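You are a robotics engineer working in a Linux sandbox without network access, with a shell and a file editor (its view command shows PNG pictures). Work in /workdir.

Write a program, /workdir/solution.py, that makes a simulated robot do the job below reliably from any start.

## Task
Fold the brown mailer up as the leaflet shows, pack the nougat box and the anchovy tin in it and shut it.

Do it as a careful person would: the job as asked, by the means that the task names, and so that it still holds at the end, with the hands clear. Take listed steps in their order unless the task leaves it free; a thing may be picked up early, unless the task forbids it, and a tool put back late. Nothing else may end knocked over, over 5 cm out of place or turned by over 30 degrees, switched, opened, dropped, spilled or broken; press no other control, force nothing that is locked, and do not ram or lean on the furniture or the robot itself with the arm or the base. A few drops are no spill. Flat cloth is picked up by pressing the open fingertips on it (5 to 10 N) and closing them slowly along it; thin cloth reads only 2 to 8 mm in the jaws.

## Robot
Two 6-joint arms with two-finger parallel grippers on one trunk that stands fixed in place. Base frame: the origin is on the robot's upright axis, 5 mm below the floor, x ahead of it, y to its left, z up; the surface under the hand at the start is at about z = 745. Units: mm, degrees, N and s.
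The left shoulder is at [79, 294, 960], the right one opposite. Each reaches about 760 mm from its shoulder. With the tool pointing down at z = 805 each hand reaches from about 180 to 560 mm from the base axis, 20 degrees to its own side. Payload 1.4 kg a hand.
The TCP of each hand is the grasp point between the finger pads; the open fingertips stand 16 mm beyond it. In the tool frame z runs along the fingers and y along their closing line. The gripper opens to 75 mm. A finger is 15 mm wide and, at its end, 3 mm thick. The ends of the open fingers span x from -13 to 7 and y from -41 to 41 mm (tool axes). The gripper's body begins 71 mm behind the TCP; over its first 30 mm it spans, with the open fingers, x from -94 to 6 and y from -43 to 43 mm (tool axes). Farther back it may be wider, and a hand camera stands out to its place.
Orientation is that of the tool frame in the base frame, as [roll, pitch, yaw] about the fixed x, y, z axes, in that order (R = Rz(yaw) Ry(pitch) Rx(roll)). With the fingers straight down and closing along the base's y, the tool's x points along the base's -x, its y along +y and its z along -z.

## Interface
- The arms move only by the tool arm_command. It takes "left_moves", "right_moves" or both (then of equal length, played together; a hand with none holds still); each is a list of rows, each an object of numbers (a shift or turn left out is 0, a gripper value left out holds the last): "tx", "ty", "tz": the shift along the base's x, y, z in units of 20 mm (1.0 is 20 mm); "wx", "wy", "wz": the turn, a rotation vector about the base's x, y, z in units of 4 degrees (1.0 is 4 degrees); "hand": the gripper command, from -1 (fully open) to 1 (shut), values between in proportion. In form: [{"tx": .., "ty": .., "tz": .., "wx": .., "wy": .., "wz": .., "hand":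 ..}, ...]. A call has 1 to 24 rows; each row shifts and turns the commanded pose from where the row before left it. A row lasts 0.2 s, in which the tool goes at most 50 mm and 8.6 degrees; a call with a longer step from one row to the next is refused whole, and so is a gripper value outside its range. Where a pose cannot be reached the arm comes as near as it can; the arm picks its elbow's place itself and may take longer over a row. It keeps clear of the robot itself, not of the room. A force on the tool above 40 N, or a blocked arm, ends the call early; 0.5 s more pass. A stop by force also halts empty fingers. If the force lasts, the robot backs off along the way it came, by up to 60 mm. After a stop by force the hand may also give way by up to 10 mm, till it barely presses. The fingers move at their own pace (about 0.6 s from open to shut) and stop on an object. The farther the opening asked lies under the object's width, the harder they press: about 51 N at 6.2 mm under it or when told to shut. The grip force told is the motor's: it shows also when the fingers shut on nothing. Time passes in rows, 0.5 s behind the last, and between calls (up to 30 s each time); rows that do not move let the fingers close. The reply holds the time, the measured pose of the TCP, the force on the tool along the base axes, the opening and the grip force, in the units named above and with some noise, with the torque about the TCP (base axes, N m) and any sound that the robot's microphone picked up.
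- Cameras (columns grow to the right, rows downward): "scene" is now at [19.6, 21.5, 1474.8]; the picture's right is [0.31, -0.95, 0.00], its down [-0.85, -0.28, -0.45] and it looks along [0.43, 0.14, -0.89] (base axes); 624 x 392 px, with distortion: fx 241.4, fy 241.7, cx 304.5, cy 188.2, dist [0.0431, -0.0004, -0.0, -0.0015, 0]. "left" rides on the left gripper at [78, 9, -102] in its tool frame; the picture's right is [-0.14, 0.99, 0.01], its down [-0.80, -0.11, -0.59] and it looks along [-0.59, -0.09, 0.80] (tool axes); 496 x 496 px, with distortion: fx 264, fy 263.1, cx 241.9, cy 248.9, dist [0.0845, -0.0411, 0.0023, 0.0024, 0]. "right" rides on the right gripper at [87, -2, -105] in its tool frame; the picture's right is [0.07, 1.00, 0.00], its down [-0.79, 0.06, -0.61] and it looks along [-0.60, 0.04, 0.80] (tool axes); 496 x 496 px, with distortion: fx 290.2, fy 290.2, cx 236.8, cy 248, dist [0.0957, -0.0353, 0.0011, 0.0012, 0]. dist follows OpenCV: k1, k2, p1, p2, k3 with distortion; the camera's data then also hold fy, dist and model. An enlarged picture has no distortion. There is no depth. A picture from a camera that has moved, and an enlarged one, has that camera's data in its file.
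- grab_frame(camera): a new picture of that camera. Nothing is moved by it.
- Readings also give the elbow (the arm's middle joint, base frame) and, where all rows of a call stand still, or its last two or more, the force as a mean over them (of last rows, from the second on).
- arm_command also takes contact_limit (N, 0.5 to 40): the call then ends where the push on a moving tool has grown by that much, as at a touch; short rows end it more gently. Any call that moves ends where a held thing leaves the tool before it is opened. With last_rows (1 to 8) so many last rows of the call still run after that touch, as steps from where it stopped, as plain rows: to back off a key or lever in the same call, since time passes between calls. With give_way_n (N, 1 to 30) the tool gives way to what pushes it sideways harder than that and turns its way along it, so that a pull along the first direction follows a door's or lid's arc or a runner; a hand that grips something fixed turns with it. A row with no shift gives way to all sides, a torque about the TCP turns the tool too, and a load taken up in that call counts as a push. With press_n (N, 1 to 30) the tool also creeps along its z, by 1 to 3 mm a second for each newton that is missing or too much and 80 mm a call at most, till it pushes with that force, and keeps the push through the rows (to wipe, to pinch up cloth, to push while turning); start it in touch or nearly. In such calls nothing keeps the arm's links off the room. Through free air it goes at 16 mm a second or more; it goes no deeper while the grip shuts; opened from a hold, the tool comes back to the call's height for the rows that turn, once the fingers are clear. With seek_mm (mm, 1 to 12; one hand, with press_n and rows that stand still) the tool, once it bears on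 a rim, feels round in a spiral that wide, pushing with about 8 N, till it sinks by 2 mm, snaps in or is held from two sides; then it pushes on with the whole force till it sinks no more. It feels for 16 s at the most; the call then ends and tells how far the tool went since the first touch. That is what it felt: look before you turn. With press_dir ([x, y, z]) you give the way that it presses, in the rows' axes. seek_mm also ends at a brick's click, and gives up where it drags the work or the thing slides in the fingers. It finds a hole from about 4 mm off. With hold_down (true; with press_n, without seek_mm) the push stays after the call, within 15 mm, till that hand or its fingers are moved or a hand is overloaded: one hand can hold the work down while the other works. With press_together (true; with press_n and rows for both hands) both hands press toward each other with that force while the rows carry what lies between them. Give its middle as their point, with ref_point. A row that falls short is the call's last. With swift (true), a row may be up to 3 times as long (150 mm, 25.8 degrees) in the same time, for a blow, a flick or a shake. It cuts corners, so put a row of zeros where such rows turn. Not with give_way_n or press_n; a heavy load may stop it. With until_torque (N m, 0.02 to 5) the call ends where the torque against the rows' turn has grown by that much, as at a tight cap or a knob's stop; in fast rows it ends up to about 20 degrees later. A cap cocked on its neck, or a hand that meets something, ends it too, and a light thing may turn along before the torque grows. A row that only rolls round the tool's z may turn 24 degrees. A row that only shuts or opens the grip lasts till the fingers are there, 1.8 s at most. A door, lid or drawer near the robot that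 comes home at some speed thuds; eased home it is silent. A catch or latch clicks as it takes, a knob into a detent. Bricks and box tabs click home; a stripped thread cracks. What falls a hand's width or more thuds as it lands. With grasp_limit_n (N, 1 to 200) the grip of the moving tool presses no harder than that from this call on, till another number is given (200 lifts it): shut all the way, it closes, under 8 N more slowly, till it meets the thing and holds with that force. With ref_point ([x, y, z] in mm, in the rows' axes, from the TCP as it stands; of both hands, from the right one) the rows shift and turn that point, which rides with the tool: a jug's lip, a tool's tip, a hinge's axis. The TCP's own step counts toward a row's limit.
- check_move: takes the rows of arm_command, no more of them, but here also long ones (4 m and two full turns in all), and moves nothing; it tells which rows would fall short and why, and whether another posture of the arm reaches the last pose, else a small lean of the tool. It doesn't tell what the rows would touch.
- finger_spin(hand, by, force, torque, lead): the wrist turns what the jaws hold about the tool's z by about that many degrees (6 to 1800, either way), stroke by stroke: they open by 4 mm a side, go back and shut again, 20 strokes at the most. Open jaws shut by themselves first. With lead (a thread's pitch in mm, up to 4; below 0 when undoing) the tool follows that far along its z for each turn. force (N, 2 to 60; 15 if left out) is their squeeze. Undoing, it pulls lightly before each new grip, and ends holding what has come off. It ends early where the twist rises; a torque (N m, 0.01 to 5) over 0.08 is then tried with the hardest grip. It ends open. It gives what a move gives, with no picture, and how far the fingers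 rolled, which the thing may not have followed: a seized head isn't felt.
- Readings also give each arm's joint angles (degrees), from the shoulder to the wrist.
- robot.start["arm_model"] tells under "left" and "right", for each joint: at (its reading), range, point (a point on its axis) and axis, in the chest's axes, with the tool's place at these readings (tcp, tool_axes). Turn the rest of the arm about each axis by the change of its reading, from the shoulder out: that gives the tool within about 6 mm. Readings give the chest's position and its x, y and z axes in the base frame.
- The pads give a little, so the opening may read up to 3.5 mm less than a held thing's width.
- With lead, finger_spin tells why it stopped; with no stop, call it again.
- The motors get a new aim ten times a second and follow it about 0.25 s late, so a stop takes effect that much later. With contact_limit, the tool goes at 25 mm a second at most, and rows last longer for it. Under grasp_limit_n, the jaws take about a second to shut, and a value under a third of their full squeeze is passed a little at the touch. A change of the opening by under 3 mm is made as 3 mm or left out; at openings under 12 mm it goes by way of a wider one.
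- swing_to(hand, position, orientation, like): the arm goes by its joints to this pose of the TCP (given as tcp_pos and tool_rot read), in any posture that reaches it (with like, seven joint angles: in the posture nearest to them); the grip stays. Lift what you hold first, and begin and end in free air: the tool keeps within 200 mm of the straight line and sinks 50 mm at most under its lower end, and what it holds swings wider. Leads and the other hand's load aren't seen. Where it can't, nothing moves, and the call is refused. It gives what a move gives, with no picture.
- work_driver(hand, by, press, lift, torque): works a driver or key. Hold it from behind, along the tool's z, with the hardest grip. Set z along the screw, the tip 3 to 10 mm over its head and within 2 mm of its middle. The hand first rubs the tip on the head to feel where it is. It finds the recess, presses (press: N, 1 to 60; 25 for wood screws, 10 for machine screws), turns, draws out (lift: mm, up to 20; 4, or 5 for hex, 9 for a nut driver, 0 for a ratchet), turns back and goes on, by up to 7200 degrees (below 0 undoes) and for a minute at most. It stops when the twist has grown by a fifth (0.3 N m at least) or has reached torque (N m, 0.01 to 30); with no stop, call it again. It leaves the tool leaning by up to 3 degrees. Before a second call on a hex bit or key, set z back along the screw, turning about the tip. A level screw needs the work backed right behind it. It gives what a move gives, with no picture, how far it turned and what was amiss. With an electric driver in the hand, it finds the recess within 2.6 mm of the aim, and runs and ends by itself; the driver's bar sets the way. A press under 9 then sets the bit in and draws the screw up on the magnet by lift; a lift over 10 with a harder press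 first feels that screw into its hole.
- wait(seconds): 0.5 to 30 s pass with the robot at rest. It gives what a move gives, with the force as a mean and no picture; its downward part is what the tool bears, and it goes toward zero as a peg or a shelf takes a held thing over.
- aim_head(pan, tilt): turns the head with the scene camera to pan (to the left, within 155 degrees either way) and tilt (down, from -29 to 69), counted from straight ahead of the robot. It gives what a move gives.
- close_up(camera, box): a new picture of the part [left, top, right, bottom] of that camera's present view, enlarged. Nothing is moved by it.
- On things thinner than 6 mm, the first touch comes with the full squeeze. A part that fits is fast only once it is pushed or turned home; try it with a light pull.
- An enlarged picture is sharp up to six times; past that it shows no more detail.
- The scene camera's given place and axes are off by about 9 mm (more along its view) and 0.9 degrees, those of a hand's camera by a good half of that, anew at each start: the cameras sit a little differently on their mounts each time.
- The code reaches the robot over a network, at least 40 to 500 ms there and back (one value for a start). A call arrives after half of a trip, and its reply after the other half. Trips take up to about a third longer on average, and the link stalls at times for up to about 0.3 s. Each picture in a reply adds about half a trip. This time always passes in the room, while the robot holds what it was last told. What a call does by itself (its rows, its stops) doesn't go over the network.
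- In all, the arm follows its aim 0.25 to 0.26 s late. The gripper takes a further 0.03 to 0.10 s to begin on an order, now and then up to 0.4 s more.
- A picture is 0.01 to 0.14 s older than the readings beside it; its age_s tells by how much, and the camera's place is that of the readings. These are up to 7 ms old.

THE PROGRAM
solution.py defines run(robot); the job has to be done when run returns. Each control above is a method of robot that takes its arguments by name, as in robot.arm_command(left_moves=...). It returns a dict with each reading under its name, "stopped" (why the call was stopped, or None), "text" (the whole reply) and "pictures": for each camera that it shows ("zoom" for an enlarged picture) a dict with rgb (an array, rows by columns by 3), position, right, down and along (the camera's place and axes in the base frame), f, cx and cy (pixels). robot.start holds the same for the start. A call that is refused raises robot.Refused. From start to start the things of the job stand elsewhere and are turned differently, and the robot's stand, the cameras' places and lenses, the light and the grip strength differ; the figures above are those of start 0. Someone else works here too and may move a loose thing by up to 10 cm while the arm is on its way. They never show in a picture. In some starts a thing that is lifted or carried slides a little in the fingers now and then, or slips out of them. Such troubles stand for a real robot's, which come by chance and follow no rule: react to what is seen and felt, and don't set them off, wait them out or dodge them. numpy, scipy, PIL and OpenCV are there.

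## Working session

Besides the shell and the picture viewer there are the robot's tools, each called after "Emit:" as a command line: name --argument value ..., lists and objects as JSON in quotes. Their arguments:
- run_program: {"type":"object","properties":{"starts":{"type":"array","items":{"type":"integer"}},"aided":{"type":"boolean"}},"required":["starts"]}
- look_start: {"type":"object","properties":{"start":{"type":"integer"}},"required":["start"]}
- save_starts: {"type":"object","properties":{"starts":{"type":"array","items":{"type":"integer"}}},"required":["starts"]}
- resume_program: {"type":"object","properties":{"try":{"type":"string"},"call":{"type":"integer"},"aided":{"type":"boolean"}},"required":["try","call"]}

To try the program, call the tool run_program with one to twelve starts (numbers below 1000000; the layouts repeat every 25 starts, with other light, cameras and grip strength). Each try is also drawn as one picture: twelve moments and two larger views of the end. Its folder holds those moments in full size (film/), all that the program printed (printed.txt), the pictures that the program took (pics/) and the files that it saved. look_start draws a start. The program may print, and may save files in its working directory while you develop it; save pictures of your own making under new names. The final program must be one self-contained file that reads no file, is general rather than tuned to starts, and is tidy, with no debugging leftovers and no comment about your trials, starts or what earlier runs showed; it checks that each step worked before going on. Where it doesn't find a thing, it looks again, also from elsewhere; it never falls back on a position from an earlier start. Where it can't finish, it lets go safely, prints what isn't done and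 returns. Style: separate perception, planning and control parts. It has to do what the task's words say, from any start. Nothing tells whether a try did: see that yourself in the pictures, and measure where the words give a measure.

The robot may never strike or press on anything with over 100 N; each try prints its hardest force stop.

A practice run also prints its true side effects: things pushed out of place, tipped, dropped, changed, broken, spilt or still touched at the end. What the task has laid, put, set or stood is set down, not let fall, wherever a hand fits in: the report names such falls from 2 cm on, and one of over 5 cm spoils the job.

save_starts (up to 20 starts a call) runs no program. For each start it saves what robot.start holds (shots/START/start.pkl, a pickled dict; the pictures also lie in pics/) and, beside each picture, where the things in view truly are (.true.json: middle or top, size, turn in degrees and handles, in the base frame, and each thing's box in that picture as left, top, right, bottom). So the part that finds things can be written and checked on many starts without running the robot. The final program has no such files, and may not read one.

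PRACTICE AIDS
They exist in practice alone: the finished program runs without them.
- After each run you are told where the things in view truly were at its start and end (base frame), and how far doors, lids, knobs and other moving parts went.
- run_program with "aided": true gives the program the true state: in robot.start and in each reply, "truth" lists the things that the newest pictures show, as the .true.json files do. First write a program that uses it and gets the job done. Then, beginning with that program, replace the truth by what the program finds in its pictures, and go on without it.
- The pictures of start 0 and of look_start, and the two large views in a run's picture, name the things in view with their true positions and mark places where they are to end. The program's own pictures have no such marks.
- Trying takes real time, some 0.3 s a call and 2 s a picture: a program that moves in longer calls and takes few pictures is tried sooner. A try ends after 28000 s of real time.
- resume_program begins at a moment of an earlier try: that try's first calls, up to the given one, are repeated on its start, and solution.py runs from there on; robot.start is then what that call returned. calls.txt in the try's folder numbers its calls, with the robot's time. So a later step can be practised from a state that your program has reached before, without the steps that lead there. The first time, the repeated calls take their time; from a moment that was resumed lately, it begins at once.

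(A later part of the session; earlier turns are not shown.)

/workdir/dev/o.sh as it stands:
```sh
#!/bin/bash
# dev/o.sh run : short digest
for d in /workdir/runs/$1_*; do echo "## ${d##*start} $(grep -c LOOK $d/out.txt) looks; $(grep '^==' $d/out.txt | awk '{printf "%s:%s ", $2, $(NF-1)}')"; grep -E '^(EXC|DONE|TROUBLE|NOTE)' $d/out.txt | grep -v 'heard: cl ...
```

Emit:
run_program --starts '[75,83,84,86,89,90,85,77]' --aided true

```text
start 75: the program ran to its end; ended at 1198 s after 698 calls; force stops 0; side effects: none; picture: runs/069_start75/film.png
truly, at the start (base frame, mm): brown mailer middle [375.0, 78.0, 747.0], turned -71.0 degrees; nougat box middle [330.0, 462.0, 754.0], turned 44.0 degrees; brown mailer inside top [379.0, 80.0, 748.0], turned -71.0 degrees; anchovy tin middle [382.0, -292.0, 755.0], turned 9.0 degrees; steel barrel middle [271.0, 757.0, 793.0], turned -87.0 degrees; brown mailer left inner wall middle [312.0, 259.0, 747.0], turned to 0.0 degrees (shut 90.0, open 0.0); mailer leaflet middle [630.0, -290.0, 878.0], turned -102.0 degrees; brown mailer left wall top middle [323.0, 227.0, 747.0], turned to 0.0 degrees (shut 90.0, open 0.0); brown mailer right inner wall middle [438.0, -102.0, 747.0], turned to 0.0 degrees (shut 90.0, open 0.0); brown mailer right front ear middle [334.0, -56.0, 747.0], turned to -0.0 degrees (shut 90.0, open 0.0); brown mailer left outer wall middle [334.0, 195.0, 747.0], turned to -0.0 degrees (shut 90.0, open 0.0); brown mailer right wall top middle [427.0, -71.0, 747.0], turned to 0.0 degrees (shut 90.0, open 0.0); brown mailer left front ear middle [259.0, 158.0, 747.0], turned to -0.0 degrees (shut 90.0, open 0.0); brown mailer left back ear middle [416.0, 213.0, 747.0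], turned to 0.0 degrees (shut 90.0, open 0.0); brown mailer right outer wall middle [416.0, -39.0, 747.0], turned to -0.0 degrees (shut 90.0, open 0.0)
truly, at the end (base frame, mm): brown mailer left wall top middle [314.0, 13.0, 808.0], turned to 81.9 degrees (shut 90.0, open 0.0); brown mailer front wall middle [404.0, -43.0, 777.0], turned to 89.1 degrees (shut 90.0, open 0.0); brown mailer tuck flap middle [404.0, -40.0, 776.0], turned to 88.3 degrees (shut 90.0, open 0.0); brown mailer left lid wing middle [325.0, 13.0, 783.0], turned to 95.9 degrees (shut 90.0, open 0.0); brown mailer left inner wall middle [318.0, 13.0, 779.0], turned to 97.4 degrees (shut 90.0, open 0.0); brown mailer left outer wall middle [311.0, 13.0, 777.0], turned to 89.6 degrees (shut 90.0, open 0.0); brown mailer lid middle [404.0, 12.0, 805.0], turned to 91.3 degrees (shut 90.0, open 0.0); brown mailer right front ear middle [494.0, -20.0, 776.0], turned to 89.5 degrees (shut 90.0, open 0.0); brown mailer back wall middle [405.0, 65.0, 777.0], turned to 91.3 degrees (shut 90.0, open 0.0); brown mailer right wall top middle [495.0, 11.0, 808.0], turned to 83.1 degrees (shut 90.0, open 0.0); brown mailer right lid wing middle [485.0, 12.0, 783.0], turned to 93.6 degrees (shut 90.0, open 0.0); mailer leaflet middle [630.0, -290.0, 878.0], turned -102.0 degrees; brown mailer right inner wall middle [491.0, 11.0, 779.0], turned to 96.2 degrees (shut 90.0, open 0.0); brown mailer right outer wall middle [498.0, 11.0, 777.0], turned to 89.6 degrees (shut 90.0, open 0.0)
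truly, parts that move: brown mailer left inner wall turns from 90 (shut) to 0 (open) degrees: 0 at the start, -1.5 to 105.8 on the way, 97.4 at the end; brown mailer left wall top turns from 90 (shut) to 0 (open) degrees: 0 at the start, -1.5 to 99.2 on the way, 81.9 at the end; brown mailer right inner wall turns from 90 (shut) to 0 (open) degrees: 0 at the start, 0 to 107.9 on the way, 96.2 at the end; brown mailer right front ear turns from 90 (shut) to 0 (open) degrees: -0 at the start, -77.7 to 153.1 on the way, 89.5 at the end; brown mailer left outer wall turns from 90 (shut) to 0 (open) degrees: -0 at the start, -0 to 90.4 on the way, 89.6 at the end; brown mailer right wall top turns from 90 (shut) to 0 (open) degrees: 0 at the start, -0.1 to 97.8 on the way, 83.1 at the end; brown mailer left front ear turns from 90 (shut) to 0 (open) degrees: -0 at the start, -77.7 to 148 on the way, 89.5 at the end; brown mailer left back ear turns from 90 (shut) to 0 (open) degrees: 0 at the start, -75.2 to 145.4 on the way, 89.5 at the end

start 83: the program ran to its end; ended at 1406 s after 717 calls; force stops 0; side effects: none; picture: runs/069_start83/film.png
truly, at the start (base frame, mm): brown mailer middle [414.0, 80.0, 739.0], turned -63.0 degrees; nougat box middle [394.0, 475.0, 746.0], turned 127.0 degrees; brown mailer inside top [417.0, 82.0, 740.0], turned -63.0 degrees; anchovy tin middle [470.0, -245.0, 747.0], turned -9.0 degrees; brown mailer left inner wall middle [328.0, 251.0, 739.0], turned to 0.0 degrees (shut 90.0, open 0.0); brown mailer left wall top middle [343.0, 221.0, 739.0], turned to 0.0 degrees (shut 90.0, open 0.0); brown mailer left outer wall middle [358.0, 191.0, 739.0], turned to -0.0 degrees (shut 90.0, open 0.0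); brown mailer left front ear middle [289.0, 144.0, 739.0], turned to -0.0 degrees (shut 90.0, open 0.0); brown mailer left back ear middle [437.0, 219.0, 739.0], turned to 0.0 degrees (shut 90.0, open 0.0); brown mailer front wall middle [339.0, 42.0, 739.0], turned to 0.0 degrees (shut 90.0, open 0.0); brown mailer left lid wing middle [517.0, 249.0, 739.0], turned to 0.0 degrees (shut 90.0, open 0.0); brown mailer back wall middle [490.0, 118.0, 739.0], turned to -0.0 degrees (shut 90.0, open 0.0); brown mailer lid middle [563.0, 155.0, 739.0], turned to -0.0 degrees (shut 90.0, open 0.0); brown mailer right front ear middle [391.0, -59.0, 739.0], turned to -0.0 degrees (shut 90.0, open 0.0); brown mailer right outer wall middle [470.0, -31.0, 739.0], turned to -0.0 degrees (shut 90.0, open 0.0); brown mailer right back ear middle [539.0, 16.0, 739.0], turned to -0.0 degrees (shut 90.0, open 0.0)
truly, at the end (base frame, mm): brown mailer left front ear middle [321.0, -22.0, 768.0], turned to 89.5 degrees (shut 90.0, open 0.0); brown mailer left wall top middle [321.0, 9.0, 801.0], turned to 81.9 degrees (shut 90.0, open 0.0); brown mailer front wall middle [410.0, -47.0, 769.0], turned to 89.3 degrees (shut 90.0, open 0.0); brown mailer tuck flap middle [411.0, -44.0, 768.0], turned to 88.2 degrees (shut 90.0, open 0.0); brown mailer left lid wing middle [330.0, 10.0, 775.0], turned to 91.0 degrees (shut 90.0, open 0.0); brown mailer left inner wall middle [325.0, 9.0, 771.0], turned to 97.4 degrees (shut 90.0, open 0.0); brown mailer left outer wall middle [318.0, 9.0, 770.0], turned to 89.6 degrees (shut 90.0, open 0.0); brown mailer lid middle [411.0, 8.0, 798.0], turned to 91.4 degrees (shut 90.0, open 0.0); brown mailer left back ear middle [322.0, 39.0,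 768.0], turned to 89.5 degrees (shut 90.0, open 0.0); brown mailer right front ear middle [501.0, -24.0, 768.0], turned to 89.5 degrees (shut 90.0, open 0.0); brown mailer right wall top middle [501.0, 6.0, 800.0], turned to 84.0 degrees (shut 90.0, open 0.0); brown mailer right lid wing middle [492.0, 8.0, 775.0], turned to 94.2 degrees (shut 90.0, open 0.0); brown mailer back wall middle [412.0, 61.0, 770.0], turned to 91.2 degrees (shut 90.0, open 0.0); brown mailer right inner wall middle [498.0, 6.0, 771.0], turned to 95.2 degrees (shut 90.0, open 0.0); brown mailer right outer wall middle [505.0, 6.0, 770.0], turned to 89.6 degrees (shut 90.0, open 0.0); mailer leaflet middle [711.0, -250.0, 870.0], turned -96.0 degrees
truly, parts that move: brown mailer left inner wall turns from 90 (shut) to 0 (open) degrees: 0 at the start, -1.3 to 110.5 on the way, 97.4 at the end; brown mailer left wall top turns from 90 (shut) to 0 (open) degrees: 0 at the start, -1.2 to 99.7 on the way, 81.9 at the end; brown mailer left outer wall turns from 90 (shut) to 0 (open) degrees: -0 at the start, -0 to 90.4 on the way, 89.6 at the end; brown mailer left front ear turns from 90 (shut) to 0 (open) degrees: -0 at the start, -76 to 152.5 on the way, 89.5 at the end; brown mailer left back ear turns from 90 (shut) to 0 (open) degrees: 0 at the start, -74.1 to 143.6 on the way, 89.5 at the end; brown mailer front wall turns from 90 (shut) to 0 (open) degrees: 0 at the start, 0 to 160.4 on the way, 89.3 at the end; brown mailer left lid wing turns from 90 (shut) to 0 (open) degrees: 0 at the start, 0 to 155.8 on the way, 91 at the end; brown mailer back wall turns from 90 (shut) to 0 (open) degrees: -0 at the start, -0 to 159.7 on the way, 91.2 at the end

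start 84: the program ran to its end; ended at 1296 s after 762 calls; force stops 0; side effects: none; picture: runs/069_start84/film.png
truly, at the start (base frame, mm): brown mailer middle [362.0, 42.0, 746.0], turned -78.0 degrees; nougat box middle [373.0, -394.0, 753.0], turned 135.0 degrees; brown mailer inside top [366.0, 43.0, 747.0], turned -78.0 degrees; anchovy tin middle [453.0, 316.0, 755.0], turned -49.0 degrees; brown mailer left outer wall middle [337.0, 164.0, 746.0], turned to -0.0 degrees (shut 90.0, open 0.0); brown mailer left wall top middle [330.0, 197.0, 746.0], turned to 0.0 degrees (shut 90.0, open 0.0); brown mailer right front ear middle [304.0, -86.0, 746.0], turned to -0.0 degrees (shut 90.0, open 0.0); brown mailer left inner wall middle [324.0, 230.0, 746.0], turned to 0.0 degrees (shut 90.0, open 0.0); brown mailer left back ear middle [421.0, 171.0, 746.0], turned to 0.0 degrees (shut 90.0, open 0.0); brown mailer right wall top middle [394.0, -112.0, 746.0], turned to -0.0 degrees (shut 90.0, open 0.0); brown mailer right inner wall middle [401.0, -145.0, 746.0], turned to 0.0 degrees (shut 90.0, open 0.0); brown mailer right outer wall middle [388.0, -79.0, 746.0], turned to -0.0 degrees (shut 90.0, open 0.0); brown mailer left front ear middle [258.0, 137.0, 746.0], turned to -0.0 degrees (shut 90.0, open 0.0); brown mailer back wall middle [445.0, 60.0, 746.0], turned to -0.0 degrees (shut 90.0, open 0.0); brown mailer left lid wing middle [505.0, 179.0, 746.0], turned to 0.0 degrees (shut 90.0, open 0.0); brown mailer front wall middle [280.0, 25.0, 746.0], turned to 0.0 degrees (shut 90.0, open 0.0)
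truly, at the end (base frame, mm): brown mailer left wall top middle [319.0, 11.0, 807.0], turned to 82.4 degrees (shut 90.0, open 0.0); brown mailer front wall middle [410.0, -43.0, 776.0], turned to 89.3 degrees (shut 90.0, open 0.0); brown mailer tuck flap middle [410.0, -40.0, 775.0], turned to 88.1 degrees (shut 90.0, open 0.0); brown mailer left lid wing middle [329.0, 12.0, 782.0], turned to 93.0 degrees (shut 90.0, open 0.0); brown mailer left inner wall middle [323.0, 11.0, 778.0], turned to 96.9 degrees (shut 90.0, open 0.0); brown mailer left outer wall middle [316.0, 11.0, 776.0], turned to 89.6 degrees (shut 90.0, open 0.0); brown mailer lid middle [409.0, 12.0, 804.0], turned to 91.4 degrees (shut 90.0, open 0.0); brown mailer left back ear middle [319.0, 41.0, 774.0], turned to 89.5 degrees (shut 90.0, open 0.0); steel barrel middle [326.0, 645.0, 793.0], turned -144.0 degrees; brown mailer right front ear middle [500.0, -19.0, 775.0], turned to 89.5 degrees (shut 90.0, open 0.0); brown mailer right wall top middle [500.0, 11.0, 807.0], turned to 84.0 degrees (shut 90.0, open 0.0); brown mailer back wall middle [409.0, 65.0, 776.0], turned to 91.1 degrees (shut 90.0, open 0.0); brown mailer right lid wing middle [489.0, 12.0, 782.0], turned to 96.2 degrees (shut 90.0, open 0.0); brown mailer right inner wall middle [496.0, 11.0, 777.0], turned to 95.3 degrees (shut 90.0, open 0.0); brown mailer right outer wall middle [503.0, 11.0, 776.0], turned to 89.6 degrees (shut 90.0, open 0.0); mailer leaflet middle [606.0, -433.0, 877.0], turned -107.0 degrees
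truly, parts that move: brown mailer left outer wall turns from 90 (shut) to 0 (open) degrees: -0 at the start, -0 to 90.8 on the way, 89.6 at the end; brown mailer left wall top turns from 90 (shut) to 0 (open) degrees: 0 at the start, -0.5 to 99.5 on the way, 82.4 at the end; brown mailer right front ear turns from 90 (shut) to 0 (open) degrees: -0 at the start, -75.7 to 145.3 on the way, 89.5 at the end; brown mailer left inner wall turns from 90 (shut) to 0 (open) degrees: 0 at the start, -0.6 to 106.7 on the way, 96.9 at the end; brown mailer left back ear turns from 90 (shut) to 0 (open) degrees: 0 at the start, -75.2 to 147.9 on the way, 89.5 at the end; brown mailer right wall top turns from 90 (shut) to 0 (open) degrees: -0 at the start, -0.1 to 98.7 on the way, 84 at the end; brown mailer right inner wall turns from 90 (shut) to 0 (open) degrees: 0 at the start, 0 to 108.2 on the way, 95.3 at the end; brown mailer right outer wall turns from 90 (shut) to 0 (open) degrees: -0 at the start, -0 to 90.4 on the way, 89.6 at the end

start 86: the program ran to its end; ended at 1257 s after 719 calls; force stops 0; side effects: none; picture: runs/069_start86/film.png
truly, at the start (base frame, mm): brown mailer middle [428.0, -39.0, 740.0], turned -106.0 degrees; nougat box middle [328.0, -423.0, 747.0], turned 108.0 degrees; brown mailer inside top [432.0, -40.0, 742.0], turned -106.0 degrees; anchovy tin middle [599.0, 254.0, 749.0], turned 134.0 degrees; brown mailer right wall top middle [386.0, -191.0, 740.0], turned to 0.0 degrees (shut 90.0, open 0.0); brown mailer right outer wall middle [395.0, -158.0, 740.0], turned to -0.0 degrees (shut 90.0, open 0.0); brown mailer right inner wall middle [377.0, -223.0, 740.0], turned to 0.0 degrees (shut 90.0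, open 0.0); brown mailer right front ear middle [318.0, -126.0, 740.0], turned to -0.0 degrees (shut 90.0, open 0.0); brown mailer right back ear middle [478.0, -170.0, 740.0], turned to -0.0 degrees (shut 90.0, open 0.0); brown mailer front wall middle [347.0, -16.0, 740.0], turned to 0.0 degrees (shut 90.0, open 0.0); brown mailer back wall middle [510.0, -61.0, 740.0], turned to -0.0 degrees (shut 90.0, open 0.0); brown mailer right lid wing middle [562.0, -184.0, 740.0], turned to 0.0 degrees (shut 90.0, open 0.0); brown mailer lid middle [589.0, -83.0, 740.0], turned to -0.0 degrees (shut 90.0, open 0.0); brown mailer left front ear middle [378.0, 93.0, 740.0], turned to -0.0 degrees (shut 90.0, open 0.0); brown mailer left outer wall middle [461.0, 81.0, 740.0], turned to -0.0 degrees (shut 90.0, open 0.0); brown mailer left back ear middle [539.0, 49.0, 740.0], turned to 0.0 degrees (shut 90.0, open 0.0)
truly, at the end (base frame, mm): brown mailer middle [413.0, 6.0, 740.0], turned 2.0 degrees; brown mailer left front ear middle [323.0, -28.0, 770.0], turned to 89.5 degrees (shut 90.0, open 0.0); brown mailer left wall top middle [322.0, 3.0, 802.0], turned to 84.8 degrees (shut 90.0, open 0.0); brown mailer front wall middle [414.0, -49.0, 771.0], turned to 89.1 degrees (shut 90.0, open 0.0); brown mailer tuck flap middle [414.0, -46.0, 770.0], turned to 88.3 degrees (shut 90.0, open 0.0); brown mailer left lid wing middle [330.0, 4.0, 777.0], turned to 89.0 degrees (shut 90.0, open 0.0); brown mailer left outer wall middle [319.0, 3.0, 771.0], turned to 89.6 degrees (shut 90.0, open 0.0); brown mailer left inner wall middle [326.0, 3.0, 772.0], turned to 94.5 degrees (shut 90.0, open 0.0); brown mailer lid middle [413.0, 6.0, 799.0], turned to 91.3 degrees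 (shut 90.0, open 0.0); brown mailer left back ear middle [322.0, 32.0, 769.0], turned to 89.5 degrees (shut 90.0, open 0.0); brown mailer right front ear middle [504.0, -23.0, 770.0], turned to 89.5 degrees (shut 90.0, open 0.0); brown mailer right wall top middle [503.0, 8.0, 802.0], turned to 83.5 degrees (shut 90.0, open 0.0); brown mailer right lid wing middle [495.0, 9.0, 777.0], turned to 89.0 degrees (shut 90.0, open 0.0); brown mailer right inner wall middle [499.0, 8.0, 772.0], turned to 95.7 degrees (shut 90.0, open 0.0); brown mailer back wall middle [411.0, 59.0, 771.0], turned to 91.2 degrees (shut 90.0, open 0.0); brown mailer right outer wall middle [506.0, 8.0, 771.0], turned to 89.6 degrees (shut 90.0, open 0.0)
truly, parts that move: brown mailer right wall top turns from 90 (shut) to 0 (open) degrees: 0 at the start, -0.1 to 98.3 on the way, 83.5 at the end; brown mailer right outer wall turns from 90 (shut) to 0 (open) degrees: -0 at the start, -0 to 90.4 on the way, 89.6 at the end; brown mailer right inner wall turns from 90 (shut) to 0 (open) degrees: 0 at the start, 0 to 109.6 on the way, 95.7 at the end; brown mailer right front ear turns from 90 (shut) to 0 (open) degrees: -0 at the start, -73.8 to 150.1 on the way, 89.5 at the end; brown mailer right back ear turns from 90 (shut) to 0 (open) degrees: -0 at the start, -75.3 to 143.4 on the way, 89.5 at the end; brown mailer front wall turns from 90 (shut) to 0 (open) degrees: 0 at the start, 0 to 159.7 on the way, 89.1 at the end; brown mailer back wall turns from 90 (shut) to 0 (open) degrees: -0 at the start, -0 to 160.1 on the way, 91.2 at the end; brown mailer right lid wing turns from 90 (shut) to 0 (open) degrees: 0 at the start, 0 to 151.6 on the way, 89 at the end

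start 89: the program ran to its end; ended at 1315 s after 721 calls; force stops 0; side effects: none; picture: runs/069_start89/film.png
truly, at the start (base frame, mm): brown mailer middle [476.0, 1.0, 742.0], turned -70.0 degrees; nougat box middle [548.0, -389.0, 749.0], turned -104.0 degrees; brown mailer inside top [480.0, 2.0, 744.0], turned -70.0 degrees; anchovy tin middle [548.0, 339.0, 751.0], turned 141.0 degrees; piston middle [275.0, 730.0, 765.0], turned -140.0 degrees; steel barrel middle [341.0, 778.0, 788.0], turned -40.0 degrees; brown mailer left inner wall middle [410.0, 180.0, 742.0], turned to 0.0 degrees (shut 90.0, open 0.0); brown mailer left wall top middle [421.0, 149.0, 742.0], turned to 0.0 degrees (shut 90.0, open 0.0); brown mailer right front ear middle [437.0, -134.0, 742.0], turned to -0.0 degrees (shut 90.0, open 0.0)
truly, at the end (base frame, mm): brown mailer left wall top middle [325.0, 7.0, 804.0], turned to 82.8 degrees (shut 90.0, open 0.0); brown mailer front wall middle [415.0, -48.0, 773.0], turned to 89.3 degrees (shut 90.0, open 0.0); brown mailer tuck flap middle [415.0, -45.0, 772.0], turned to 88.1 degrees (shut 90.0, open 0.0); brown mailer left lid wing middle [335.0, 8.0, 779.0], turned to 93.9 degrees (shut 90.0, open 0.0); brown mailer left outer wall middle [321.0, 7.0, 773.0], turned to 89.6 degrees (shut 90.0, open 0.0); brown mailer left inner wall middle [329.0, 7.0, 774.0], turned to 96.5 degrees (shut 90.0, open 0.0); brown mailer lid middle [415.0, 7.0, 801.0], turned to 91.4 degrees (shut 90.0, open 0.0); brown mailer left back ear middle [325.0, 37.0, 771.0], turned to 89.5 degrees (shut 90.0, open 0.0); brown mailer right front ear middle [505.0, -24.0, 772.0], turned to 89.5 degrees (shut 90.0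, open 0.0); brown mailer right wall top middle [505.0, 6.0, 804.0], turned to 83.6 degrees (shut 90.0, open 0.0); brown mailer back wall middle [415.0, 60.0, 773.0], turned to 91.1 degrees (shut 90.0, open 0.0); brown mailer right lid wing middle [496.0, 7.0, 779.0], turned to 93.6 degrees (shut 90.0, open 0.0); brown mailer right inner wall middle [501.0, 6.0, 774.0], turned to 95.7 degrees (shut 90.0, open 0.0); brown mailer right outer wall middle [509.0, 6.0, 773.0], turned to 89.6 degrees (shut 90.0, open 0.0); piston middle [275.0, 730.0, 765.0], turned -140.0 degrees
truly, parts that move: brown mailer left inner wall turns from 90 (shut) to 0 (open) degrees: 0 at the start, 0 to 99.7 on the way, 96.5 at the end; brown mailer left wall top turns from 90 (shut) to 0 (open) degrees: 0 at the start, 0 to 99.7 on the way, 82.8 at the end; brown mailer right front ear turns from 90 (shut) to 0 (open) degrees: -0 at the start, -74.9 to 149.6 on the way, 89.5 at the end; brown mailer left front ear turns from 90 (shut) to 0 (open) degrees: -0 at the start, -74.9 to 146.2 on the way, 89.5 at the end; brown mailer left outer wall turns from 90 (shut) to 0 (open) degrees: -0 at the start, -0.1 to 90.4 on the way, 89.6 at the end; brown mailer left back ear turns from 90 (shut) to 0 (open) degrees: 0 at the start, -76.3 to 146.8 on the way, 89.5 at the end; brown mailer front wall turns from 90 (shut) to 0 (open) degrees: 0 at the start, 0 to 160 on the way, 89.3 at the end; brown mailer back wall turns from 90 (shut) to 0 (open) degrees: -0 at the start, -0.1 to 160.4 on the way, 91.1 at the end

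start 90: the program ran to its end; ended at 1419 s after 697 calls; force stops 0; side effects: none; picture: runs/069_start90/film.png
truly, at the start (base frame, mm): brown mailer middle [458.0, -8.0, 744.0], turned 35.0 degrees; nougat box middle [466.0, 341.0, 751.0], turned -27.0 degrees; brown mailer inside top [456.0, -5.0, 746.0], turned 35.0 degrees; anchovy tin middle [422.0, -328.0, 753.0], turned -137.0 degrees; brown mailer left inner wall middle [302.0, -118.0, 744.0], turned to 0.0 degrees (shut 90.0, open 0.0); brown mailer left wall top middle [329.0, -99.0, 744.0], turned to 0.0 degrees (shut 90.0, open 0.0); brown mailer left outer wall middle [357.0, -79.0, 744.0], turned to -0.0 degrees (shut 90.0, open 0.0); brown mailer left front ear middle [413.0, -141.0, 744.0], turned to -0.0 degrees (shut 90.0, open 0.0); brown mailer left back ear middle [318.0, -5.0, 744.0], turned to 0.0 degrees (shut 90.0, open 0.0); brown mailer left lid wing middle [276.0, 69.0, 744.0], turned to 0.0 degrees (shut 90.0, open 0.0); brown mailer front wall middle [507.0, -77.0, 744.0], turned to 0.0 degrees (shut 90.0, open 0.0); brown mailer back wall middle [410.0, 61.0, 744.0], turned to -0.0 degrees (shut 90.0, open 0.0); steel barrel middle [380.0, 701.0, 788.0], turned -122.0 degrees; brown mailer lid middle [362.0, 129.0, 744.0], turned to -0.0 degrees (shut 90.0, open 0.0); piston middle [246.0, 736.0, 765.0], turned -131.0 degrees; brown mailer tuck flap middle [316.0, 194.0, 744.0], turned to -0.0 degrees (shut 90.0, open 0.0)
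truly, at the end (base frame, mm): brown mailer left front ear middle [315.0, -24.0, 773.0], turned to 89.5 degrees (shut 90.0, open 0.0); brown mailer left wall top middle [314.0, 6.0, 806.0], turned to 82.1 degrees (shut 90.0, open 0.0); brown mailer front wall middle [406.0, -46.0, 774.0], turned to 89.3 degrees (shut 90.0, open 0.0); brown mailer tuck flap middle [406.0, -43.0, 773.0], turned to 88.1 degrees (shut 90.0, open 0.0); brown mailer left lid wing middle [322.0, 8.0, 780.0], turned to 89.7 degrees (shut 90.0, open 0.0); brown mailer left outer wall middle [311.0, 6.0, 775.0], turned to 89.6 degrees (shut 90.0, open 0.0); brown mailer left inner wall middle [318.0, 7.0, 776.0], turned to 97.1 degrees (shut 90.0, open 0.0); brown mailer lid middle [405.0, 9.0, 803.0], turned to 91.5 degrees (shut 90.0, open 0.0); brown mailer left back ear middle [314.0, 36.0, 773.0], turned to 89.5 degrees (shut 90.0, open 0.0); brown mailer right front ear middle [495.0, -20.0, 773.0], turned to 89.5 degrees (shut 90.0, open 0.0); brown mailer right wall top middle [495.0, 11.0, 806.0], turned to 82.7 degrees (shut 90.0, open 0.0); brown mailer right lid wing middle [485.0, 12.0, 780.0], turned to 93.0 degrees (shut 90.0, open 0.0); brown mailer back wall middle [403.0, 62.0, 775.0], turned to 91.1 degrees (shut 90.0, open 0.0); brown mailer right inner wall middle [491.0, 11.0, 776.0], turned to 96.7 degrees (shut 90.0, open 0.0); brown mailer right outer wall middle [498.0, 11.0, 775.0], turned to 89.6 degrees (shut 90.0, open 0.0); steel barrel middle [380.0, 701.0, 788.0], turned -122.0 degrees
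truly, parts that move: brown mailer left inner wall turns from 90 (shut) to 0 (open) degrees: 0 at the start, 0 to 106.3 on the way, 97.1 at the end; brown mailer left wall top turns from 90 (shut) to 0 (open) degrees: 0 at the start, -0.1 to 98.6 on the way, 82.1 at the end; brown mailer left outer wall turns from 90 (shut) to 0 (open) degrees: -0 at the start, -0 to 90.4 on the way, 89.6 at the end; brown mailer left front ear turns from 90 (shut) to 0 (open) degrees: -0 at the start, -73.4 to 146.8 on the way, 89.5 at the end; brown mailer left back ear turns from 90 (shut) to 0 (open) degrees: 0 at the start, -74 to 146.5 on the way, 89.5 at the end; brown mailer left lid wing turns from 90 (shut) to 0 (open) degrees: 0 at the start, -0.2 to 154.4 on the way, 89.7 at the end; brown mailer front wall turns from 90 (shut) to 0 (open) degrees: 0 at the start, 0 to 159.5 on the way, 89.3 at the end; brown mailer back wall turns from 90 (shut) to 0 (open) degrees: -0 at the start, -0 to 159.7 on the way, 91.1 at the end

start 85: the program ran to its end; ended at 1253 s after 697 calls; force stops 0; side effects: none; picture: runs/069_start85/film.png
truly, at the start (base frame, mm): brown mailer middle [509.0, 151.0, 741.0], turned 8.0 degrees; nougat box middle [399.0, 477.0, 748.0], turned -166.0 degrees; brown mailer inside top [509.0, 155.0, 743.0], turned 8.0 degrees; anchovy tin middle [463.0, -33.0, 749.0], turned -17.0 degrees; piston middle [105.0, 819.0, 762.0], turned -101.0 degrees; steel barrel middle [196.0, 904.0, 792.0], turned -114.0 degrees; mailer leaflet middle [670.0, -186.0, 872.0], turned -85.0 degrees; brown mailer tuck flap middle [474.0, 395.0, 741.0], turned to -0.0 degrees (shut 90.0, open 0.0); brown mailer left lid wing middle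 [382.0, 302.0, 741.0], turned to -0.0 degrees (shut 90.0, open 0.0); brown mailer lid middle [485.0, 317.0, 741.0], turned to 0.0 degrees (shut 90.0, open 0.0)
truly, at the end (base frame, mm): brown mailer front wall middle [408.0, -43.0, 772.0], turned to 89.3 degrees (shut 90.0, open 0.0); brown mailer left wall top middle [319.0, 13.0, 803.0], turned to 81.5 degrees (shut 90.0, open 0.0); brown mailer tuck flap middle [408.0, -40.0, 771.0], turned to 88.1 degrees (shut 90.0, open 0.0); brown mailer left lid wing middle [328.0, 14.0, 778.0], turned to 91.5 degrees (shut 90.0, open 0.0); brown mailer left inner wall middle [323.0, 13.0, 773.0], turned to 97.8 degrees (shut 90.0, open 0.0); brown mailer left outer wall middle [316.0, 13.0, 772.0], turned to 89.6 degrees (shut 90.0, open 0.0); brown mailer lid middle [409.0, 12.0, 800.0], turned to 91.5 degrees (shut 90.0, open 0.0); brown mailer right front ear middle [499.0, -21.0, 771.0], turned to 89.5 degrees (shut 90.0, open 0.0); brown mailer right wall top middle [499.0, 10.0, 803.0], turned to 82.7 degrees (shut 90.0, open 0.0); brown mailer back wall middle [410.0, 65.0, 772.0], turned to 91.1 degrees (shut 90.0, open 0.0); brown mailer right lid wing middle [489.0, 11.0, 778.0], turned to 94.5 degrees (shut 90.0, open 0.0); brown mailer right inner wall middle [496.0, 10.0, 773.0], turned to 96.6 degrees (shut 90.0, open 0.0); brown mailer right outer wall middle [503.0, 10.0, 772.0], turned to 89.6 degrees (shut 90.0, open 0.0); mailer leaflet middle [670.0, -186.0, 872.0], turned -85.0 degrees
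truly, parts that move: brown mailer tuck flap turns from 90 (shut) to 0 (open) degrees: -0 at the start, -10.1 to 117.1 on the way, 88.1 at the end; brown mailer left lid wing turns from 90 (shut) to 0 (open) degrees: -0 at the start, -0 to 158.1 on the way, 91.5 at the end; brown mailer lid turns from 90 (shut) to 0 (open) degrees: 0 at the start, -98.7 to 91.5 on the way, 91.5 at the end; brown mailer left back ear turns from 90 (shut) to 0 (open) degrees: 0 at the start, -75.6 to 146.4 on the way, 89.5 at the end; brown mailer left inner wall turns from 90 (shut) to 0 (open) degrees: -0 at the start, -1.5 to 110.6 on the way, 97.8 at the end; brown mailer left wall top turns from 90 (shut) to 0 (open) degrees: -0 at the start, -1.5 to 98.5 on the way, 81.5 at the end; brown mailer left outer wall turns from 90 (shut) to 0 (open) degrees: 0 at the start, 0 to 90.4 on the way, 89.6 at the end; brown mailer back wall turns from 90 (shut) to 0 (open) degrees: 0 at the start, -0.1 to 160.2 on the way, 91.1 at the end

start 77: the program ran to its end; ended at 1536 s after 803 calls; force stops 0; side effects: none; picture: runs/069_start77/film.png
truly, at the start (base frame, mm): brown mailer middle [462.0, 202.0, 738.0], turned -100.0 degrees; nougat box middle [468.0, 491.0, 745.0], turned 17.0 degrees; brown mailer inside top [465.0, 201.0, 740.0], turned -100.0 degrees; anchovy tin middle [459.0, -78.0, 746.0], turned 162.0 degrees; brown mailer left front ear middle [400.0, 329.0, 738.0], turned to -0.0 degrees (shut 90.0, open 0.0); brown mailer left wall top middle [490.0, 357.0, 738.0], turned to 0.0 degrees (shut 90.0, open 0.0); brown mailer left inner wall middle [496.0, 390.0, 738.0], turned to 0.0 degrees (shut 90.0, open 0.0); brown mailer left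 outer wall middle [484.0, 324.0, 738.0], turned to -0.0 degrees (shut 90.0, open 0.0); brown mailer front wall middle [379.0, 217.0, 738.0], turned to 0.0 degrees (shut 90.0, open 0.0); brown mailer left back ear middle [564.0, 299.0, 738.0], turned to 0.0 degrees (shut 90.0, open 0.0); brown mailer back wall middle [545.0, 187.0, 738.0], turned to -0.0 degrees (shut 90.0, open 0.0); brown mailer right front ear middle [359.0, 105.0, 738.0], turned to -0.0 degrees (shut 90.0, open 0.0); brown mailer left lid wing middle [645.0, 274.0, 738.0], turned to 0.0 degrees (shut 90.0, open 0.0); brown mailer right outer wall middle [439.0, 80.0, 738.0], turned to -0.0 degrees (shut 90.0, open 0.0); brown mailer lid middle [626.0, 172.0, 738.0], turned to -0.0 degrees (shut 90.0, open 0.0); brown mailer right wall top middle [433.0, 47.0, 738.0], turned to 0.0 degrees (shut 90.0, open 0.0)
truly, at the end (base frame, mm): brown mailer left wall top middle [339.0, 14.0, 800.0], turned to 81.0 degrees (shut 90.0, open 0.0); brown mailer front wall middle [431.0, -39.0, 768.0], turned to 89.4 degrees (shut 90.0, open 0.0); brown mailer tuck flap middle [431.0, -36.0, 768.0], turned to 88.1 degrees (shut 90.0, open 0.0); brown mailer left lid wing middle [349.0, 15.0, 775.0], turned to 93.6 degrees (shut 90.0, open 0.0); brown mailer left outer wall middle [336.0, 14.0, 769.0], turned to 89.6 degrees (shut 90.0, open 0.0); brown mailer left inner wall middle [343.0, 14.0, 770.0], turned to 98.2 degrees (shut 90.0, open 0.0); brown mailer lid middle [430.0, 16.0, 797.0], turned to 91.5 degrees (shut 90.0, open 0.0); brown mailer left back ear middle [339.0, 43.0, 767.0], turned to 89.5 degrees (shut 90.0, open 0.0); brown mailer right front ear middle [520.0, -13.0, 768.0], turned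 to 89.5 degrees (shut 90.0, open 0.0); brown mailer back wall middle [428.0, 69.0, 769.0], turned to 91.1 degrees (shut 90.0, open 0.0); brown mailer right wall top middle [520.0, 17.0, 800.0], turned to 83.6 degrees (shut 90.0, open 0.0); brown mailer right lid wing middle [511.0, 18.0, 774.0], turned to 90.7 degrees (shut 90.0, open 0.0); brown mailer right inner wall middle [516.0, 17.0, 770.0], turned to 95.7 degrees (shut 90.0, open 0.0); brown mailer right outer wall middle [523.0, 17.0, 769.0], turned to 89.6 degrees (shut 90.0, open 0.0)
truly, parts that move: brown mailer left front ear turns from 90 (shut) to 0 (open) degrees: -0 at the start, -74.3 to 146.4 on the way, 89.5 at the end; brown mailer left wall top turns from 90 (shut) to 0 (open) degrees: 0 at the start, -1 to 99.7 on the way, 81 at the end; brown mailer left inner wall turns from 90 (shut) to 0 (open) degrees: 0 at the start, -1.1 to 111.1 on the way, 98.2 at the end; brown mailer left outer wall turns from 90 (shut) to 0 (open) degrees: -0 at the start, -0.1 to 90.4 on the way, 89.6 at the end; brown mailer front wall turns from 90 (shut) to 0 (open) degrees: 0 at the start, 0 to 159.8 on the way, 89.4 at the end; brown mailer left back ear turns from 90 (shut) to 0 (open) degrees: 0 at the start, -70.6 to 149.1 on the way, 89.5 at the end; brown mailer back wall turns from 90 (shut) to 0 (open) degrees: -0 at the start, -0.1 to 158.6 on the way, 91.1 at the end; brown mailer right front ear turns from 90 (shut) to 0 (open) degrees: -0 at the start, -74.3 to 142.2 on the way, 89.5 at the end
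```

```bash
cd /workdir && cp -r src bak/v4 && wc -l src/*.py && dev/o.sh 069 8
```

```text
  310 src/a_geometry.py
  508 src/b_perception.py
  279 src/c_planning.py
  169 src/d_control.py
  395 src/e_hands.py
  316 src/f_job.py
 1977 total
## 75 22 looks; 0:t0 1:t123 2:t219 3:t281 4:t392 5:t526 6:t722 7:t799 8:t874 9:t875 10:t951 11:t1012 12:t1068 13:t1137 
NOTE 315 ['the right forearm leant on something, up to 4 N'] ['raise_back_wall', 'push_back_wall']
NOTE 489 ['stopped in row 1 (right hand): the held thing left the tool'] ['operation', 'roll_side']
DONE
## 77 26 looks; 0:t0 1:t142 2:t259 3:t395 4:t519 5:t672 6:t898 7:t1046 8:t1171 9:t1196 10:t1280 11:t1347 12:t1410 13:t1467 
NOTE 538 ['stopped in row 1 (right hand): the held thing left the tool'] ['operation', 'roll_side']
NOTE 611 ['stopped in row 1 (left hand): the held thing left the tool'] ['operation', 'roll_side']
DONE
## 83 24 looks; 0:t0 1:t141 2:t254 3:t297 4:t473 5:t625 6:t847 7:t961 8:t1070 9:t1071 10:t1153 11:t1220 12:t1284 13:t1338 
NOTE 563 ['stopped in row 1 (left hand): the held thing left the tool'] ['operation', 'roll_side']
DONE
## 84 25 looks; 0:t0 1:t124 2:t222 3:t303 4:t440 5:t574 6:t768 7:t892 8:t989 9:t990 10:t1067 11:t1130 12:t1183 13:t1235 
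DONE
## 85 24 looks; 0:t0 1:t125 2:t228 3:t297 4:t409 5:t551 6:t755 7:t858 8:t935 9:t936 10:t1014 11:t1078 12:t1135 13:t1190 
DONE
## 86 24 looks; 0:t0 1:t123 2:t225 3:t320 4:t432 5:t572 6:t769 7:t872 8:t947 9:t948 10:t1025 11:t1088 12:t1142 13:t1195 
DONE
## 89 24 looks; 0:t0 1:t130 2:t192 3:t281 4:t448 5:t590 6:t801 7:t917 8:t997 9:t999 10:t1077 11:t1142 12:t1196 13:t1251 
NOTE 573 ['stopped in row 1 (left hand): the held thing left the tool'] ['operation', 'roll_side']
DONE
## 90 23 looks; 0:t0 1:t150 2:t270 3:t341 4:t468 5:t620 6:t854 7:t977 8:t1073 9:t1074 10:t1159 11:t1226 12:t1285 13:t1348 
NOTE 492 ['stopped in row 1 (right hand): the held thing left the tool'] ['operation', 'roll_side']
NOTE 543 ['stopped in row 1 (left hand): the held thing left the tool'] ['operation', 'roll_side']
NOTE 544 ['stopped in row 1 (left hand): the held thing left the tool'] ['operation', 'roll_side']
DONE
```

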